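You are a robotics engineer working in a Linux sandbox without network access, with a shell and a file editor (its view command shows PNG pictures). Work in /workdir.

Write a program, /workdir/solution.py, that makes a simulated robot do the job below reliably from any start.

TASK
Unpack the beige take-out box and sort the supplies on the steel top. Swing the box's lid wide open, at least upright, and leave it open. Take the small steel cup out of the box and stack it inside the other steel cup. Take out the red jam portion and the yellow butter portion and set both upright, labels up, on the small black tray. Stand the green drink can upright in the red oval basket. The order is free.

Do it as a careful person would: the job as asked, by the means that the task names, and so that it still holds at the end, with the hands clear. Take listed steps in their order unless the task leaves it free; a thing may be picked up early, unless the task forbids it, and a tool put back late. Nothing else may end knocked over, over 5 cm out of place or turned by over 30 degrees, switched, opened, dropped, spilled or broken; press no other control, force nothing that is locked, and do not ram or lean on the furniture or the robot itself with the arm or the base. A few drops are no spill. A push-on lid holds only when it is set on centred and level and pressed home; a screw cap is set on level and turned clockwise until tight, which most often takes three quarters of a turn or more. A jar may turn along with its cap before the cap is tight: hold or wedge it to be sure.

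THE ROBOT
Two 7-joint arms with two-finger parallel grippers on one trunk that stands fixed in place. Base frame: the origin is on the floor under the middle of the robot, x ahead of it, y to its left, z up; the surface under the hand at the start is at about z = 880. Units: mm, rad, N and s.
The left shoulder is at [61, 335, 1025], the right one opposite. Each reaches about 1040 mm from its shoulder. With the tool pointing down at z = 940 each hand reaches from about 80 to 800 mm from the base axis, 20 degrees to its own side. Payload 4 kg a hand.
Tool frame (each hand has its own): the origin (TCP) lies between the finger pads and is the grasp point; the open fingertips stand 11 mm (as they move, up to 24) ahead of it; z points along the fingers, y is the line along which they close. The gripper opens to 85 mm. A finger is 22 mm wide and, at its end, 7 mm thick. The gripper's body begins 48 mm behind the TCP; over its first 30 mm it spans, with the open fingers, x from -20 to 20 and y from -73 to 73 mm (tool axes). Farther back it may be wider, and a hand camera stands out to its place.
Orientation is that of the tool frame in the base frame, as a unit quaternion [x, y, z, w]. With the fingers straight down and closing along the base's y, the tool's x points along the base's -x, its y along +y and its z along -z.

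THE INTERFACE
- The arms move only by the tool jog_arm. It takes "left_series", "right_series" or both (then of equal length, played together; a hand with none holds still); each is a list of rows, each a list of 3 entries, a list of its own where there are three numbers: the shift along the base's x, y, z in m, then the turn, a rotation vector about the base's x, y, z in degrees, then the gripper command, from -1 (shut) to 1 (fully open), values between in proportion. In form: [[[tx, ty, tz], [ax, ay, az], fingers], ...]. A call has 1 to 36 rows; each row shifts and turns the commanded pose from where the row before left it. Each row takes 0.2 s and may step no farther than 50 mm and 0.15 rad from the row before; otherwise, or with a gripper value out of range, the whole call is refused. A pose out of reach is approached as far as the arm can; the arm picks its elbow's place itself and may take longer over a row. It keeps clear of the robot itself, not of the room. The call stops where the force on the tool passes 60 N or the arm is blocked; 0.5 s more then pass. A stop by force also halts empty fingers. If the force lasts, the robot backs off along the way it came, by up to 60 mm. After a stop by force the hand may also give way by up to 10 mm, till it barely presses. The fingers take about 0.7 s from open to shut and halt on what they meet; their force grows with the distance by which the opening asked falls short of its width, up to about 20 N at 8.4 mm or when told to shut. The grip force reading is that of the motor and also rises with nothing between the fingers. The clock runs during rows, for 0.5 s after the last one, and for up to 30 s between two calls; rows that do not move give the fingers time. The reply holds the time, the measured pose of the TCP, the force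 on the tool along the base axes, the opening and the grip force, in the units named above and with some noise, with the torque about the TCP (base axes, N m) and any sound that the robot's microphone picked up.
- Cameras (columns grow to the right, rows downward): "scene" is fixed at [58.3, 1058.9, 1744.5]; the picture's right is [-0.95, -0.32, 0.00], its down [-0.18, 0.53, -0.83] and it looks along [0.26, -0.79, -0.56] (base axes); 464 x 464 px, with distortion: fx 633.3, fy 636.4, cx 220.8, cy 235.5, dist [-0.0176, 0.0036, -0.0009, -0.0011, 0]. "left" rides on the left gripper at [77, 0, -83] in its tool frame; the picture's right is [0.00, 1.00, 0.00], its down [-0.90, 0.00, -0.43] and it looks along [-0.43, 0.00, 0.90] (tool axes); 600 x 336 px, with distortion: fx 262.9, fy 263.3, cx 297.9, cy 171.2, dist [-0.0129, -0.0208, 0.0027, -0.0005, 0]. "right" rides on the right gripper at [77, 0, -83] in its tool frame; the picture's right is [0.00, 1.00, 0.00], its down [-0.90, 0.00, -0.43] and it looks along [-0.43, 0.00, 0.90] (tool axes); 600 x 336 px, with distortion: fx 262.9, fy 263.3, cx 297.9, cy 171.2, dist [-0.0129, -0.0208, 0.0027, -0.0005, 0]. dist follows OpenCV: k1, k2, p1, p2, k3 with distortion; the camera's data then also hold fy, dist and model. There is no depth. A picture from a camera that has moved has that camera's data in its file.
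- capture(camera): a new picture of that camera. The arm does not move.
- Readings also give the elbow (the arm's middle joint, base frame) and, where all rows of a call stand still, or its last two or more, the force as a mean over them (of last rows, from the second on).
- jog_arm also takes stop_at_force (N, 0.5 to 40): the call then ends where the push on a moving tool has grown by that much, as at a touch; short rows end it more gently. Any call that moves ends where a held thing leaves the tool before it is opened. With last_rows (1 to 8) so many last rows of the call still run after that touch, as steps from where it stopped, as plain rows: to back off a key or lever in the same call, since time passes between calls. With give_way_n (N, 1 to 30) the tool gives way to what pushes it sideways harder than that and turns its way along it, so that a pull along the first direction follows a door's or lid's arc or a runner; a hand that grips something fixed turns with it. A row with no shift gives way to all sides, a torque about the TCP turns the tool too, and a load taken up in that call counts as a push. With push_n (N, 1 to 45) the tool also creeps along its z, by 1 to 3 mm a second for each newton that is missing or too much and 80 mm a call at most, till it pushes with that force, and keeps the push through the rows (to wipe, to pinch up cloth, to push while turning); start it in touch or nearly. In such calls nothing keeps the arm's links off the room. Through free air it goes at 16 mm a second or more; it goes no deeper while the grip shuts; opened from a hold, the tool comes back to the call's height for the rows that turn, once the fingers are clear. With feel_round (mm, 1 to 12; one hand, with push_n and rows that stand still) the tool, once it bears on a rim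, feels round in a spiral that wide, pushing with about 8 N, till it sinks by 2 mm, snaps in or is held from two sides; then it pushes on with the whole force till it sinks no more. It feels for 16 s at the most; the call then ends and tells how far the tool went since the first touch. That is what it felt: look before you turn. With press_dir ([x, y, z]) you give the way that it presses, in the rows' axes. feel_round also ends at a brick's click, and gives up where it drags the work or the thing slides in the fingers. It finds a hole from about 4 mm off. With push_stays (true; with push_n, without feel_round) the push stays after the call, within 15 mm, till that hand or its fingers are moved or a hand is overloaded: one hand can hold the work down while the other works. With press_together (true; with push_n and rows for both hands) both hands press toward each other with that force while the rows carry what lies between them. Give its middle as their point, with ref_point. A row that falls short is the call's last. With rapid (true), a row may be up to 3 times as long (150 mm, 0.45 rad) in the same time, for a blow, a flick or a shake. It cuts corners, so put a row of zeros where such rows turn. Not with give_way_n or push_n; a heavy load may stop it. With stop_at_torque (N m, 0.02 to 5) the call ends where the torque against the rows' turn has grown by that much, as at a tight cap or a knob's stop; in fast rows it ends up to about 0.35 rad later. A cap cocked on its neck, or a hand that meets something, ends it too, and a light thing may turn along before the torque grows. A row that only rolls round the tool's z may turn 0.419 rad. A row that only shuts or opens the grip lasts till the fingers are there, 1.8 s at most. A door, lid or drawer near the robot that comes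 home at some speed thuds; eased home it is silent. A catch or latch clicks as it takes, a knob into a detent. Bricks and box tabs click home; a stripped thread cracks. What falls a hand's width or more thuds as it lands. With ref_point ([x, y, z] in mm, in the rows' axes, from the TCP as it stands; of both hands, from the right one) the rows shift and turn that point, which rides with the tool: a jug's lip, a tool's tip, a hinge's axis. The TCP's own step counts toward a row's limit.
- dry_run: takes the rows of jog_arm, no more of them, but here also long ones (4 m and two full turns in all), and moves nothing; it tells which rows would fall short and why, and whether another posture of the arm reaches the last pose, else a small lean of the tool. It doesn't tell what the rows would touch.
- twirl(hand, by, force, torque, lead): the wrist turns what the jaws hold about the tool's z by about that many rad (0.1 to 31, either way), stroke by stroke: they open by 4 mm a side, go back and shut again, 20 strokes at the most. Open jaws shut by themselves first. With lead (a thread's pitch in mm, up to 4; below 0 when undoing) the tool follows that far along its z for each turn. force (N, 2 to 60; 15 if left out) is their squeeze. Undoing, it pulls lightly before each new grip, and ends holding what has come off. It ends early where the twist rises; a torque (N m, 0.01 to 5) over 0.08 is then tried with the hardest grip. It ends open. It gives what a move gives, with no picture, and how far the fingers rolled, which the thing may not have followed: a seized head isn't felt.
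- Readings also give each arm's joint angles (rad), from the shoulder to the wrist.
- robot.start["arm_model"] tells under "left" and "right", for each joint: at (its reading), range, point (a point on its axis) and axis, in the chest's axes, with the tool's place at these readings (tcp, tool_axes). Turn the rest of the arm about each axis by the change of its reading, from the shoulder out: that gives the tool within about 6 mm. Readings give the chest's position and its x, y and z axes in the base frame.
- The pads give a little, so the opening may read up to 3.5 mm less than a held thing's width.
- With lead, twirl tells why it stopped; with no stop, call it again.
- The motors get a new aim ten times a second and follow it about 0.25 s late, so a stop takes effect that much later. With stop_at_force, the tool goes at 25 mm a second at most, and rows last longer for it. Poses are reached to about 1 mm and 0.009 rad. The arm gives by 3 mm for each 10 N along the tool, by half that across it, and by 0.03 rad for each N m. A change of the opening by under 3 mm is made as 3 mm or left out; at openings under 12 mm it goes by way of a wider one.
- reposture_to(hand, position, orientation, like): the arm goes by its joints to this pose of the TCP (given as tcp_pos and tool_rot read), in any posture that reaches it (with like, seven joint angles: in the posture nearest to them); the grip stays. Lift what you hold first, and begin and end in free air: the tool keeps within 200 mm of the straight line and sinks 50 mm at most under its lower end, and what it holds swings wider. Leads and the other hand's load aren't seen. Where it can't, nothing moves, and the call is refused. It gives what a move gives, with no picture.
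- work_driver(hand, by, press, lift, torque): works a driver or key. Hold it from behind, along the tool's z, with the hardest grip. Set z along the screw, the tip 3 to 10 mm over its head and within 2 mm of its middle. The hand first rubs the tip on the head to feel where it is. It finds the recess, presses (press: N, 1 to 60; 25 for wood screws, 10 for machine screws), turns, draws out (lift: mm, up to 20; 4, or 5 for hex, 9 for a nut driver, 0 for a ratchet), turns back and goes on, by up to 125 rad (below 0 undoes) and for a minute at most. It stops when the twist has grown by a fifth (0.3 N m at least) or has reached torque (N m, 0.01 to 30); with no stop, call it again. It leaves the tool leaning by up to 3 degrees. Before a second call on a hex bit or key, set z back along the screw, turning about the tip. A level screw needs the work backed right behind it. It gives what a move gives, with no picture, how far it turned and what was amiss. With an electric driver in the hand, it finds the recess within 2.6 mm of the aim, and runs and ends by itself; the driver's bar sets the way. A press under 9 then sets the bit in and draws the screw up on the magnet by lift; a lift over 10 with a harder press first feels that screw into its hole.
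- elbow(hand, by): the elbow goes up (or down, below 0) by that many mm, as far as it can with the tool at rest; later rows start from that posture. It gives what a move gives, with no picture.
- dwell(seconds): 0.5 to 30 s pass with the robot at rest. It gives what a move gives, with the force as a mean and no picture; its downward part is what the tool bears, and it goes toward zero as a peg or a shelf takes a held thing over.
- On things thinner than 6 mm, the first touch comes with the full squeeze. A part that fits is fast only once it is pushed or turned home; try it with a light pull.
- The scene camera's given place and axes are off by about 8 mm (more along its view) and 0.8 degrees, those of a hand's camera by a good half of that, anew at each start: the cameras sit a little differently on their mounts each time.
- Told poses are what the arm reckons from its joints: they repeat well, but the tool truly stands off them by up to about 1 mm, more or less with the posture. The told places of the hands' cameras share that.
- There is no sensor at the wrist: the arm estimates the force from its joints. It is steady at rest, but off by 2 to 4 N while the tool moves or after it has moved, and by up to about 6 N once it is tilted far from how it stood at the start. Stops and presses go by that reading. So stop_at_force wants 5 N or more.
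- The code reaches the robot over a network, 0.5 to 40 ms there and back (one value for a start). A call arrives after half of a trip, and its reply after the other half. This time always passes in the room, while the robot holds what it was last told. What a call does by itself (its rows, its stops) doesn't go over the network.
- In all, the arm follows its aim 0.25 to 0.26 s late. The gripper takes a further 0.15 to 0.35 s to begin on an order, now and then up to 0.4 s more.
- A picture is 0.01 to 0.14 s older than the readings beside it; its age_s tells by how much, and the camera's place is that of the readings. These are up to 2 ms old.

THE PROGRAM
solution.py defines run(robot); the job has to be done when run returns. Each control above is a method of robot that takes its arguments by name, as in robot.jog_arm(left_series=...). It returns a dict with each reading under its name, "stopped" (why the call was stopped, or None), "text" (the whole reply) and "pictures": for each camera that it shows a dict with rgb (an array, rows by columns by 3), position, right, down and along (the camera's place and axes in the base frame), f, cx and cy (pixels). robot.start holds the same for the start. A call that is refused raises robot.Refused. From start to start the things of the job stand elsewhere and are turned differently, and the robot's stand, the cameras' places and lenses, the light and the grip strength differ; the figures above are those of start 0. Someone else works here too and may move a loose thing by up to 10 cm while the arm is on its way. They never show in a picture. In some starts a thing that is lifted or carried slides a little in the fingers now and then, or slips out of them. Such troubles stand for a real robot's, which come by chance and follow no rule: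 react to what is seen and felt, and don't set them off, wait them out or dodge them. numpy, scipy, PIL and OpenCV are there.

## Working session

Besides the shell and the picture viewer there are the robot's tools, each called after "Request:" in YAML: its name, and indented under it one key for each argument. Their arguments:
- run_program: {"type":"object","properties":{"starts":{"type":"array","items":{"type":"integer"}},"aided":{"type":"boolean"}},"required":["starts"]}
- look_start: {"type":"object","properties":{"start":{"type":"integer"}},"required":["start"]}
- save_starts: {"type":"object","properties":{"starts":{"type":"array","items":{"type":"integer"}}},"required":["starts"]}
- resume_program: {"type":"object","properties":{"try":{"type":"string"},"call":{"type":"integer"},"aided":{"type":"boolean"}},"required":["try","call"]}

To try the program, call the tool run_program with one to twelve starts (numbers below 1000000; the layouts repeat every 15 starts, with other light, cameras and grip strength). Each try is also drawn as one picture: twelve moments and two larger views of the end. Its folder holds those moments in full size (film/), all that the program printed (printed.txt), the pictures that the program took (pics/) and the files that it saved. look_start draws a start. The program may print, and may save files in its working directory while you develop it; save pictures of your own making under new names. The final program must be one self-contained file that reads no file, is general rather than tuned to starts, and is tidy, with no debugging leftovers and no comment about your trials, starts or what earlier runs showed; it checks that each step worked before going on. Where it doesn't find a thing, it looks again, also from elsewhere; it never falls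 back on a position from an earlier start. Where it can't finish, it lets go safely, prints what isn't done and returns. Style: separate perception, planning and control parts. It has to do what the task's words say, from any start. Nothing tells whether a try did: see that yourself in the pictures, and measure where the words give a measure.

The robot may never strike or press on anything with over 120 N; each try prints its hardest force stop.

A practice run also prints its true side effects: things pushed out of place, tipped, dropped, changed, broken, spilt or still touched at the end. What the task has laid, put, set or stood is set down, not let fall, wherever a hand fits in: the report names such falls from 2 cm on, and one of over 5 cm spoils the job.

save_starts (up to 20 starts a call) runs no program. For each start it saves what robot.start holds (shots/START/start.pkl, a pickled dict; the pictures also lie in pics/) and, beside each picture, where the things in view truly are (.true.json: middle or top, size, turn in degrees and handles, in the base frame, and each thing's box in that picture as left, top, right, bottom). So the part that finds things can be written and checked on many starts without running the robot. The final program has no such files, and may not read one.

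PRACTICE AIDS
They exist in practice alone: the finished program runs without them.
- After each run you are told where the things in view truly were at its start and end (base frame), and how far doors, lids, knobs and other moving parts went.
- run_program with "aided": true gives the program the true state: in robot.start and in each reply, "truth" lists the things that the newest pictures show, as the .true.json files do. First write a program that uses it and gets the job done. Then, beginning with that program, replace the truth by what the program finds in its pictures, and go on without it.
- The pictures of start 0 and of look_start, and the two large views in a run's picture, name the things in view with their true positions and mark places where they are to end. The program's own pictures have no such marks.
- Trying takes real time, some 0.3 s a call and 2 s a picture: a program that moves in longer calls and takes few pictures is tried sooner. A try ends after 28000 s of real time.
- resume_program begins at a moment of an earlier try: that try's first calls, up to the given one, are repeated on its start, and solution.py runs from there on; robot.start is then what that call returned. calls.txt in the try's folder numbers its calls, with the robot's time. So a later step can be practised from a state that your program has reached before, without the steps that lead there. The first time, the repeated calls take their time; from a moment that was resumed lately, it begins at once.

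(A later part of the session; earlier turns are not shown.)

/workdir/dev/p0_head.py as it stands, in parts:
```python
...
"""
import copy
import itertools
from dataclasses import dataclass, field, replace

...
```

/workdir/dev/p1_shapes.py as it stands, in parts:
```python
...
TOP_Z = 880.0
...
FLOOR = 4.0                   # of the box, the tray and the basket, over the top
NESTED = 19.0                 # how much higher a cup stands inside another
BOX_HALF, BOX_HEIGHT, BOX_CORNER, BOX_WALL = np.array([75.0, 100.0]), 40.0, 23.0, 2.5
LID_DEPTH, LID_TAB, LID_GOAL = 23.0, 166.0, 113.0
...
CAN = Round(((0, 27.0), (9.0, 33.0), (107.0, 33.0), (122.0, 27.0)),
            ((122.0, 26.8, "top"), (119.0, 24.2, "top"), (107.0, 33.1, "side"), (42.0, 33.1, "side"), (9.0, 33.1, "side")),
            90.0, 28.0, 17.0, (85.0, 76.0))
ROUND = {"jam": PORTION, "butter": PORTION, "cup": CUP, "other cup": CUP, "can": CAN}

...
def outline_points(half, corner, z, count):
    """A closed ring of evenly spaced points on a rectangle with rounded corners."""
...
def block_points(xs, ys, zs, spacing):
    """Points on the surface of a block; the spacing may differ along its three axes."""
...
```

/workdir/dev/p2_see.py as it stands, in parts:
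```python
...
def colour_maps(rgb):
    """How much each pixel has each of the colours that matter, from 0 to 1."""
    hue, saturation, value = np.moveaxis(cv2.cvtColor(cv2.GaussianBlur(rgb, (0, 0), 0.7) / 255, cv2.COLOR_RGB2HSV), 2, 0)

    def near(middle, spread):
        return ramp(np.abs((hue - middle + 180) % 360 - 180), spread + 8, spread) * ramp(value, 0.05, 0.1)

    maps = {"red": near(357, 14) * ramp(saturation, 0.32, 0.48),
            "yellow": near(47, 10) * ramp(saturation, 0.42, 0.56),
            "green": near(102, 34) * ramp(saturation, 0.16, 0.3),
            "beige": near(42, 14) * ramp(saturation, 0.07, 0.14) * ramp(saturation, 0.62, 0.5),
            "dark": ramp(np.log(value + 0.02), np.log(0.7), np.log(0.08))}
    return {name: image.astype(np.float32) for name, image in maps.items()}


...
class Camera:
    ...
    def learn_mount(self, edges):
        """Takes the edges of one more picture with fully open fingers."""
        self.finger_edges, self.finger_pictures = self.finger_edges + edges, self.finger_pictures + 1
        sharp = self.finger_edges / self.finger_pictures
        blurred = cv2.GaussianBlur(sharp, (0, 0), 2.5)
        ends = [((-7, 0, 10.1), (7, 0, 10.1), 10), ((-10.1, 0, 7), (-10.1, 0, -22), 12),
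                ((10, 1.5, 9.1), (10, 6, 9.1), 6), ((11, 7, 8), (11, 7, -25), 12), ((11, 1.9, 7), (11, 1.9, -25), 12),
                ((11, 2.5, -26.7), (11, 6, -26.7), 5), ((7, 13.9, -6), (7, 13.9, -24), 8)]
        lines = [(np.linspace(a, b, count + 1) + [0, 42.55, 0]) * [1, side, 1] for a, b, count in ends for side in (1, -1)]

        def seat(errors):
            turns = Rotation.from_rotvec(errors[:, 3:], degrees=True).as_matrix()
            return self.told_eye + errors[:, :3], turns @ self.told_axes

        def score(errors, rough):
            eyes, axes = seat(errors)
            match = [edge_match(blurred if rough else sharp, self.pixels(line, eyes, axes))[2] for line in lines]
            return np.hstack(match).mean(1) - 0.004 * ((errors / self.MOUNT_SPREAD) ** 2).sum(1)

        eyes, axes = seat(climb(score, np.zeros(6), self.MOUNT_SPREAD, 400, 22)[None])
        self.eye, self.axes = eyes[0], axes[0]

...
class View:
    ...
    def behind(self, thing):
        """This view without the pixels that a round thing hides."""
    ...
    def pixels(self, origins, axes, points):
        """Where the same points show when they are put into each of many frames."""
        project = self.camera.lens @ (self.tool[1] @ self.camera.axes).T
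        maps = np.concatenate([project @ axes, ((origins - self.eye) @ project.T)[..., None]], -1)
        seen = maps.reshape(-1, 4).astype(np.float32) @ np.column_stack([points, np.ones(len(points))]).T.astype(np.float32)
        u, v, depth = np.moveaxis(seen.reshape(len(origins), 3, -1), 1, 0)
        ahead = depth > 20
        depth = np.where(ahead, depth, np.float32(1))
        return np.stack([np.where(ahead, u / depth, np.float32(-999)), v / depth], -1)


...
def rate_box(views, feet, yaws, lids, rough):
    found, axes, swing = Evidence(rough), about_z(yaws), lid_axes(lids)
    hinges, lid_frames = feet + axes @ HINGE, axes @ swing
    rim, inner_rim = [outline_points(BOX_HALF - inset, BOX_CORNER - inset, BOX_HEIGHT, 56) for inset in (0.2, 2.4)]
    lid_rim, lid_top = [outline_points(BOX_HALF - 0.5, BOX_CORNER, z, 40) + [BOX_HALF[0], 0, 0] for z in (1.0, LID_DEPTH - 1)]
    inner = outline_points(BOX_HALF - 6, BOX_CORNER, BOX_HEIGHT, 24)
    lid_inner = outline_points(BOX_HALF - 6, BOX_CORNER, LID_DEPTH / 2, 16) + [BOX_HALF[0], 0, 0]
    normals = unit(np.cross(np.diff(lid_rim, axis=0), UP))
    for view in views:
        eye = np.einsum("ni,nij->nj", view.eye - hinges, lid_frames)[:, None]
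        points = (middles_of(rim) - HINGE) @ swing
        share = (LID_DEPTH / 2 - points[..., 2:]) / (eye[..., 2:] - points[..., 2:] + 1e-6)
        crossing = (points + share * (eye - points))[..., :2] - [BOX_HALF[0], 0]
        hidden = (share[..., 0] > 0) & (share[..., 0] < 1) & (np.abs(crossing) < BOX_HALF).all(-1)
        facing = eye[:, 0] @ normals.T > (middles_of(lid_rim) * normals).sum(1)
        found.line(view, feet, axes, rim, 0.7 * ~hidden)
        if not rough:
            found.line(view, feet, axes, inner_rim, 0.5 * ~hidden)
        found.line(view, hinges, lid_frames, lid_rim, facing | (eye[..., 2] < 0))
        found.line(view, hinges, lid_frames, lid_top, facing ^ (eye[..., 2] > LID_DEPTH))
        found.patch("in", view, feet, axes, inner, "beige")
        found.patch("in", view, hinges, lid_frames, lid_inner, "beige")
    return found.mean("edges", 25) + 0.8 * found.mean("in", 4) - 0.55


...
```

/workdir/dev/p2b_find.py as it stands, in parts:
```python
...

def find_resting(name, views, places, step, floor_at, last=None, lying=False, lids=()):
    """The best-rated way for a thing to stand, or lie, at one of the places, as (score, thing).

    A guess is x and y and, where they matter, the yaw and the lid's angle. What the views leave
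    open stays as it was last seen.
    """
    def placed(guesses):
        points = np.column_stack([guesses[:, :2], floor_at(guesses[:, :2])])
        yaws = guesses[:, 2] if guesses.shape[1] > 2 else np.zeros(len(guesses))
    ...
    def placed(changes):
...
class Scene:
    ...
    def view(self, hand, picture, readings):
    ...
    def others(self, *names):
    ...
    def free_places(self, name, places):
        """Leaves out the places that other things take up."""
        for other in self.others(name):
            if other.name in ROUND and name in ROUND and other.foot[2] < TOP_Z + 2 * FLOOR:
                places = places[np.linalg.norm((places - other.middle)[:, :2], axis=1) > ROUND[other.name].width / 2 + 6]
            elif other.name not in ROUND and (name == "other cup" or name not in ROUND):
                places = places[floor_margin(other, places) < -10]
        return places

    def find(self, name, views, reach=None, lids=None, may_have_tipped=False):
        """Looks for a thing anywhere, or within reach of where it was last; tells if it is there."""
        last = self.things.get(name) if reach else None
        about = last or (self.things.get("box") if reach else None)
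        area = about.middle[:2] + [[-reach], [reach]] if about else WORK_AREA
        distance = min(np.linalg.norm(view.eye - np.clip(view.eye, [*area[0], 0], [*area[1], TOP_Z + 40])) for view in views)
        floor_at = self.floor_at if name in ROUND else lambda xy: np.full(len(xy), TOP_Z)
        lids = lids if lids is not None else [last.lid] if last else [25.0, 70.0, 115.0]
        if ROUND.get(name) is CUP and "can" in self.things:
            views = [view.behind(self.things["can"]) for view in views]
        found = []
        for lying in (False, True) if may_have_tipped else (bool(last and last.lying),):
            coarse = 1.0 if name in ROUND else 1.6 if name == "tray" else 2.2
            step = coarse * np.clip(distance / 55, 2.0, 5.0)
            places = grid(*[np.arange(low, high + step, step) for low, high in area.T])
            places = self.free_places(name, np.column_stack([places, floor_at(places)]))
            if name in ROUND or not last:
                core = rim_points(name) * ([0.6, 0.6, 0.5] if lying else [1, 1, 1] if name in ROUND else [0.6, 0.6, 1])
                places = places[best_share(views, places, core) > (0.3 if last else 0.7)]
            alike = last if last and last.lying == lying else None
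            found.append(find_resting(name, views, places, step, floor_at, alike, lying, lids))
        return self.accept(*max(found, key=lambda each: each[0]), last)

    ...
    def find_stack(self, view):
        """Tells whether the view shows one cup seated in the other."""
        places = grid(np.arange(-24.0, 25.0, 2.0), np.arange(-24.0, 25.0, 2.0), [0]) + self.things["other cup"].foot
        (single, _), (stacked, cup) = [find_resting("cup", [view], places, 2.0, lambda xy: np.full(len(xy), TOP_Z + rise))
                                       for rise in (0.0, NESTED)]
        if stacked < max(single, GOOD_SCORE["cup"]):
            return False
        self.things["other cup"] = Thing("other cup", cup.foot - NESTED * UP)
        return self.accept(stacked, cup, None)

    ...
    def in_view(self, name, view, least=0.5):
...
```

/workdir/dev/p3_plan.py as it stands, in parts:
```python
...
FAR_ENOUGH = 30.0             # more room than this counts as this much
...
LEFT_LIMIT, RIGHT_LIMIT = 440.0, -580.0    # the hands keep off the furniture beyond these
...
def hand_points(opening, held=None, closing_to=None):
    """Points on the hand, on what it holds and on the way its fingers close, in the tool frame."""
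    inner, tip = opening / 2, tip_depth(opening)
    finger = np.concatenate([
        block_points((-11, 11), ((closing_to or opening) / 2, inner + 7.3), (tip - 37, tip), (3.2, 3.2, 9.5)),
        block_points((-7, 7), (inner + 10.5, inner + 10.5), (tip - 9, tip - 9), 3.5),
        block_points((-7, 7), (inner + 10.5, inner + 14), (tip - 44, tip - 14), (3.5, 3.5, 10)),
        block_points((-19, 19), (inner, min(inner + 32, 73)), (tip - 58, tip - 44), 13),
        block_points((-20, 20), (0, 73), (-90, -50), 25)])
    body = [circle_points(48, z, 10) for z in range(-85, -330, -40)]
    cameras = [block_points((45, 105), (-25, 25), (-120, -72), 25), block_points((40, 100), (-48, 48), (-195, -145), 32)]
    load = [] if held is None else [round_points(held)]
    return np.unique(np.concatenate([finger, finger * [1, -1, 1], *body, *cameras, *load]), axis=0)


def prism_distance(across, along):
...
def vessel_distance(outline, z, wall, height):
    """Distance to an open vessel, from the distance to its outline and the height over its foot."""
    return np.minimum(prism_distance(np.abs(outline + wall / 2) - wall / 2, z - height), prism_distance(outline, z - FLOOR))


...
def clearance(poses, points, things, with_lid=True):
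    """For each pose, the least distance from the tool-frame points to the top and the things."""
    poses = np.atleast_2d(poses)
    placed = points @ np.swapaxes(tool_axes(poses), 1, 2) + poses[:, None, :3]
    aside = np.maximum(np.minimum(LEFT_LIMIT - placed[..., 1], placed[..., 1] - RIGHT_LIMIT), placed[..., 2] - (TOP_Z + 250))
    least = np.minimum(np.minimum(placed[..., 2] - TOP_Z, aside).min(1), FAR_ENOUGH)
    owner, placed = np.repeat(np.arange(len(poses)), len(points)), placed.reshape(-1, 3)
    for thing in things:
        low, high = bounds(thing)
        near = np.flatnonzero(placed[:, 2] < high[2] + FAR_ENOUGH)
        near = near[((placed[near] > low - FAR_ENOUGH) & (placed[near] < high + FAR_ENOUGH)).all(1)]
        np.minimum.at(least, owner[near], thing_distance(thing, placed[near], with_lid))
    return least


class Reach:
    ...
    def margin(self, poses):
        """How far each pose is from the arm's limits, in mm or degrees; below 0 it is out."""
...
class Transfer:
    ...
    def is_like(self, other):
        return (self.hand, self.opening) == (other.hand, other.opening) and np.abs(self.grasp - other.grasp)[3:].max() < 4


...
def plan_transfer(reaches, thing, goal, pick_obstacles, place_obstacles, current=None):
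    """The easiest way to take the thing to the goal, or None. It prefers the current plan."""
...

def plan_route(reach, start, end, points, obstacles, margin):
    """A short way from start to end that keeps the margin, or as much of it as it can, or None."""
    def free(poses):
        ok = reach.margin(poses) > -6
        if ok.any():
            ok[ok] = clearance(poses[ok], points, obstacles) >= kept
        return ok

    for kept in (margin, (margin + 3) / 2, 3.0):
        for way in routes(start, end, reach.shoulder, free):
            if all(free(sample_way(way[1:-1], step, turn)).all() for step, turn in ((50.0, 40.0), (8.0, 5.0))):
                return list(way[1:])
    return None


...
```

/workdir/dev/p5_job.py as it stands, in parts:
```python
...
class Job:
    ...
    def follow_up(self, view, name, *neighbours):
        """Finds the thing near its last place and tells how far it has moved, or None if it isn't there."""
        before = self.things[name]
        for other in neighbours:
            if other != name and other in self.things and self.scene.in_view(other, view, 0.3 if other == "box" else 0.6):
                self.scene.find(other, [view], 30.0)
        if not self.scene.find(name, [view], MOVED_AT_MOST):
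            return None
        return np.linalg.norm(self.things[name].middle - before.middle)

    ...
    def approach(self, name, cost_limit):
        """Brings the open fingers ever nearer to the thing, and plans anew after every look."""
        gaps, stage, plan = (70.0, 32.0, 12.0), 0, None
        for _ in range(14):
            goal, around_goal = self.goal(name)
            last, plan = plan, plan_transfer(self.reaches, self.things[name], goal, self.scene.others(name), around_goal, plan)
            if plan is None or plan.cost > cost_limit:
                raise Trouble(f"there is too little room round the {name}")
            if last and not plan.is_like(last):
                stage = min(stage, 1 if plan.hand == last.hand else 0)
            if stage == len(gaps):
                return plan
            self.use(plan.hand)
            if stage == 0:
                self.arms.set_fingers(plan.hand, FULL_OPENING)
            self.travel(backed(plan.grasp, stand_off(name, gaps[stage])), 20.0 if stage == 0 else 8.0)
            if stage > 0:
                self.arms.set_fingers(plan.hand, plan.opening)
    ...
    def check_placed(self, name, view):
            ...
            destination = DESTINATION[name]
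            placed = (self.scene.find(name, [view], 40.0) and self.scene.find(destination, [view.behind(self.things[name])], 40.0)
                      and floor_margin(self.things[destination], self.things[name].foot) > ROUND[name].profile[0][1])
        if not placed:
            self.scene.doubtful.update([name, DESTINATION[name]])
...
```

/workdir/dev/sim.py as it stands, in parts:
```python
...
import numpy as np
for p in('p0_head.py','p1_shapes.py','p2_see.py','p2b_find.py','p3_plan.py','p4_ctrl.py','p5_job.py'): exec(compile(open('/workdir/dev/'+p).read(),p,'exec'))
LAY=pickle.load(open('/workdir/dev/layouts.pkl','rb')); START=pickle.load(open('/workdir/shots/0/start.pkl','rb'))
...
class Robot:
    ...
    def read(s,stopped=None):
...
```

```bash
cd /workdir/dev; python3 - <<'E'
import glob
edits=[
('''            ((122.0, 26.8, "top"), (119.0, 24.2, "top"), (107.0, 33.1, "side"), (42.0, 33.1, "side"), (9.0, 33.1, "side")),
''','''            ((122.0, 26.8, "top"), (119.0, 24.2, "top"),
             (107.0, 33.1, "side"), (42.0, 33.1, "side"), (9.0, 33.1, "side")),
'''),
('''    hue, saturation, value = np.moveaxis(cv2.cvtColor(cv2.GaussianBlur(rgb, (0, 0), 0.7) / 255, cv2.COLOR_RGB2HSV), 2, 0)
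''','''    smooth = cv2.GaussianBlur(rgb, (0, 0), 0.7) / 255
    hue, saturation, value = np.moveaxis(cv2.cvtColor(smooth, cv2.COLOR_RGB2HSV), 2, 0)
'''),
('''        lines = [(np.linspace(a, b, count + 1) + [0, 42.55, 0]) * [1, side, 1] for a, b, count in ends for side in (1, -1)]
''','''        lines = [(np.linspace(a, b, count + 1) + [0, 42.55, 0]) * [1, side, 1]
                 for a, b, count in ends for side in (1, -1)]
'''),
('''        seen = maps.reshape(-1, 4).astype(np.float32) @ np.column_stack([points, np.ones(len(points))]).T.astype(np.float32)
''','''        columns = np.column_stack([points, np.ones(len(points))]).T
        seen = maps.reshape(-1, 4).astype(np.float32) @ columns.astype(np.float32)
'''),
('''    lid_rim, lid_top = [outline_points(BOX_HALF - 0.5, BOX_CORNER, z, 40) + [BOX_HALF[0], 0, 0] for z in (1.0, LID_DEPTH - 1)]
''','''    lid_rim, lid_top = [outline_points(BOX_HALF - 0.5, BOX_CORNER, z, 40) + [BOX_HALF[0], 0, 0]
                        for z in (1.0, LID_DEPTH - 1)]
'''),
('''                places = places[np.linalg.norm((places - other.middle)[:, :2], axis=1) > ROUND[other.name].width / 2 + 6]
''','''                apart = np.linalg.norm((places - other.middle)[:, :2], axis=1)
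                places = places[apart > ROUND[other.name].width / 2 + 6]
'''),
('''        distance = min(np.linalg.norm(view.eye - np.clip(view.eye, [*area[0], 0], [*area[1], TOP_Z + 40])) for view in views)
''','''        eyes = np.array([view.eye for view in views])
        distance = np.linalg.norm(eyes - np.clip(eyes, [*area[0], 0], [*area[1], TOP_Z + 40]), axis=1).min()
'''),
('''        (single, _), (stacked, cup) = [find_resting("cup", [view], places, 2.0, lambda xy: np.full(len(xy), TOP_Z + rise))
                                       for rise in (0.0, NESTED)]
''','''        single, _ = find_resting("cup", [view], places, 2.0, level_floor(TOP_Z))
        stacked, cup = find_resting("cup", [view], places, 2.0, level_floor(TOP_Z + NESTED))
'''),
('''        floor_at = self.floor_at if name in ROUND else lambda xy: np.full(len(xy), TOP_Z)
''','''        floor_at = self.floor_at if name in ROUND else level_floor(TOP_Z)
'''),
('''def find_resting(name, views,''','''def level_floor(height):
    """A floor that has the same height at all places."""
    return lambda xy: np.full(len(xy), height)


def find_resting(name, views,'''),
('''    cameras = [block_points((45, 105), (-25, 25), (-120, -72), 25), block_points((40, 100), (-48, 48), (-195, -145), 32)]
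''','''    cameras = [block_points((45, 105), (-25, 25), (-120, -72), 25),
               block_points((40, 100), (-48, 48), (-195, -145), 32)]
'''),
('''    return np.minimum(prism_distance(np.abs(outline + wall / 2) - wall / 2, z - height), prism_distance(outline, z - FLOOR))
''','''    to_wall = prism_distance(np.abs(outline + wall / 2) - wall / 2, z - height)
    return np.minimum(to_wall, prism_distance(outline, z - FLOOR))
'''),
('''    aside = np.maximum(np.minimum(LEFT_LIMIT - placed[..., 1], placed[..., 1] - RIGHT_LIMIT), placed[..., 2] - (TOP_Z + 250))
    least = np.minimum(np.minimum(placed[..., 2] - TOP_Z, aside).min(1), FAR_ENOUGH)
''','''    y, height = placed[..., 1], placed[..., 2] - TOP_Z
    aside = np.maximum(np.minimum(LEFT_LIMIT - y, y - RIGHT_LIMIT), height - 250)
    least = np.minimum(np.minimum(height, aside).min(1), FAR_ENOUGH)
'''),
('''        return (self.hand, self.opening) == (other.hand, other.opening) and np.abs(self.grasp - other.grasp)[3:].max() < 4
''','''        turned = np.abs(self.grasp - other.grasp)[3:].max()
        return self.hand == other.hand and self.opening == other.opening and turned < 4
'''),
('''            if other != name and other in self.things and self.scene.in_view(other, view, 0.3 if other == "box" else 0.6):
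''','''            least = 0.3 if other == "box" else 0.6
            if other != name and other in self.things and self.scene.in_view(other, view, least):
'''),
('''            last, plan = plan, plan_transfer(self.reaches, self.things[name], goal, self.scene.others(name), around_goal, plan)
''','''            last = plan
            plan = plan_transfer(self.reaches, self.things[name], goal, self.scene.others(name), around_goal, last)
'''),
('''            placed = (self.scene.find(name, [view], 40.0) and self.scene.find(destination, [view.behind(self.things[name])], 40.0)
''','''            placed = (self.scene.find(name, [view], 40.0)
                      and self.scene.find(destination, [view.behind(self.things[name])], 40.0)
'''),
('''def plan_route(reach, start, end, points, obstacles, margin):
    """A short way from start to end that keeps the margin, or as much of it as it can, or None."""
    def free(poses):
        ok = reach.margin(poses) > -6
        if ok.any():
            ok[ok] = clearance(poses[ok], points, obstacles) >= kept
        return ok

    for kept in (margin, (margin + 3) / 2, 3.0):
''','''def free_poses(reach, points, obstacles, margin, poses):
    """Tells which poses the arm reaches with the tool-frame points that far from the obstacles."""
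    ok = reach.margin(poses) > -6
    if ok.any():
        ok[ok] = clearance(poses[ok], points, obstacles) >= margin
    return ok


def plan_route(reach, start, end, points, obstacles, margin):
    """A short way from start to end that keeps the margin, or as much of it as it can, or None."""
    for kept in (margin, (margin + 3) / 2, 3.0):
        free = functools.partial(free_poses, reach, points, obstacles, kept)
'''),
('''import copy
''','''import copy
import functools
'''),
]
files=['p0_head.py','p1_shapes.py','p2_see.py','p2b_find.py','p3_plan.py','p4_ctrl.py','p5_job.py']
txt={f:open(f).read() for f in files}
for a,b in edits:
    hit=[f for f in files if a in txt[f]]
    assert len(hit)==1 and txt[hit[0]].count(a)==1,(a,hit)
    txt[hit[0]]=txt[hit[0]].replace(a,b)
for f in files: open(f,'w').write(txt[f])
E
./mk.sh final; awk 'length>120{print FNR": "length": "$0}' ../solution.py; sed -n 1,60p sim.py
```

```text
"""Kinematic stand-in for the robot with perfect sight: finds planning and logic failures."""
import sys,glob,json,time,pickle,types,builtins,inspect,os
import numpy as np
for p in('p0_head.py','p1_shapes.py','p2_see.py','p2b_find.py','p3_plan.py','p4_ctrl.py','p5_job.py'): exec(compile(open('/workdir/dev/'+p).read(),p,'exec'))
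LAY=pickle.load(open('/workdir/dev/layouts.pkl','rb')); START=pickle.load(open('/workdir/shots/0/start.pkl','rb'))
CAMS={h:Camera(START['pictures'][h],tool_frame(START,h)) for h in HANDS}
V=os.environ.get('V'); MSG=[]
def print(*a):
    MSG.append(' '.join(map(str,a)))
    if V: builtins.print('!!',*a)
def gap(W,t):
    P=round_points(t); P=np.vstack([P,t.middle]); hi=P[P[:,2]>TOP_Z+FLOOR+1.5]
    return min([thing_distance(o,hi).min() for n,o in W.items() if n!=t.name]+[floor_margin(o,P[P[:,2]<t.foot[2]+1]).min() if False else 99 for o in W.values()])
def floor(W,xy):
    p=np.array([*xy,TOP_Z]); return TOP_Z+FLOOR*any(floor_margin(v,p)>0 for n,v in W.items() if n not in ROUND)
class Robot:
    class Refused(Exception): pass
    def __init__(s,k,seed,mode):
        s.r=np.random.default_rng(seed); s.start=START; s.mode=mode
        s.W={n:Thing(n,f.copy(),y,lid=l) for n,(f,y,l) in LAY[k].items()}
        s.T={h:list(tool_frame(START,h)) for h in HANDS}; s.w={h:85.2 for h in HANDS}; s.held=None; s.rows=0; s.worst=(99,''); s.note=''
        s.target=s.r.choice(['can','jam','butter','cup']) if ':' not in mode else mode.split(':')[1]; s.when=s.r.integers(2,22); s.fired=False; s.looks=0
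    def read(s,stopped=None):
        d={'stopped':stopped}
        for h in HANDS: d[h+'_tcp_pos']=s.T[h][0].copy(); d[h+'_tool_rot']=Rotation.from_matrix(s.T[h][1]).as_quat(); d[h+'_width']=s.w[h]
        return d
    def dwell(s,seconds): return s.read()
    def displace(s,n,centre,lo,hi,stance='upright',same=False):
        for k in range(400):
            a=s.r.uniform(0,6.283); xy=centre[:2]+s.r.uniform(lo,hi+k*0.2*(not same))*np.array([np.cos(a),np.sin(a)]); z=floor(s.W,xy)
            if same and z!=centre[2]: continue
            t=Thing(n,np.array([*xy,z])) if stance=='upright' else resting(n,stance,np.array([[*xy,z]]),s.r.uniform(0,360,1))[0]
            if gap(s.W,t)>(6 if same else 1.5) and 250<xy[0]<s.W['box'].foot[0]+190 and xy[0]<830 and abs(xy[1])<320:
                s.W[n]=t; s.note+=f' {n}->{stance} {t.middle.round().tolist()} ax {t.axis.round(1).tolist()}'; return
            if same and k>30 and k%30==0: lo*=0.7
    def jog_arm(s,left_series=None,right_series=None,stop_at_force=None):
        h='left' if left_series else 'right'; rows=left_series or right_series; stopped=None
        assert len(rows)<=36
        lidmove=any(f.function=='open_lid' for f in inspect.stack(0)[1:5]) and s.w[h]<1 and len(rows)>12
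        for t,a,g in rows:
            assert np.linalg.norm(t)<=0.0501 and np.radians(np.linalg.norm(a))<=0.1501
            s.rows+=1; s.T[h]=[s.T[h][0]+1000*np.array(t),Rotation.from_rotvec(a,degrees=True).as_matrix()@s.T[h][1]]; want=(g+1)/2*85.2
            p,R=s.T[h]
            if s.held and s.hand==h:
                n=s.held.name; s.W[n]=carried(s.held,p,R); s.count+=1
                if want>s.w[h]+1:
                    t=s.W[n]; s.held=None; s.w[h]=want; low=round_points(t)[:,2].min()-floor(s.W,t.middle[:2])
                    if low>2 and not(n=='cup' and low<21): s.note+=f' DROP {n} {low:.0f}'
                elif s.mode.startswith('slip') and not s.fired and n==s.target and s.count>=s.when and not stop_at_force:
                    s.fired=True; s.held=None; s.w[h]=0; s.displace(n,s.W[n].middle,0,25,s.mode.split(':')[0][4:] or 'upright'); return s.read('left the tool')
                elif stop_at_force:
                    t=s.W[n]; base=floor(s.W,t.middle[:2])+(NESTED if n=='cup' and np.linalg.norm((t.foot-s.W['other cup'].foot)[:2])<8 else 0)
                    low=round_points(t)[:,2].min()-base
                    if low<0: s.T[h][0]=p-low*UP; s.W[n]=carried(s.held,*s.T[h]); return s.read('touch')
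            else:
                if want<1<s.w[h]:
                    for n in ROUND:
                        q=(round_points(s.W[n],48)-p)@R; q=q[(np.abs(q[:,0])<11)&(q[:,2]<tip_depth(ROUND[n].width))&(q[:,2]>-25)]
                        if len(q) and np.abs(q[:,1]).max()<s.w[h]/2+1:
                            want=np.ptp(q[:,1])-1; s.held=in_hand(s.W[n],p,R); s.hand=h; s.count=0; break
```

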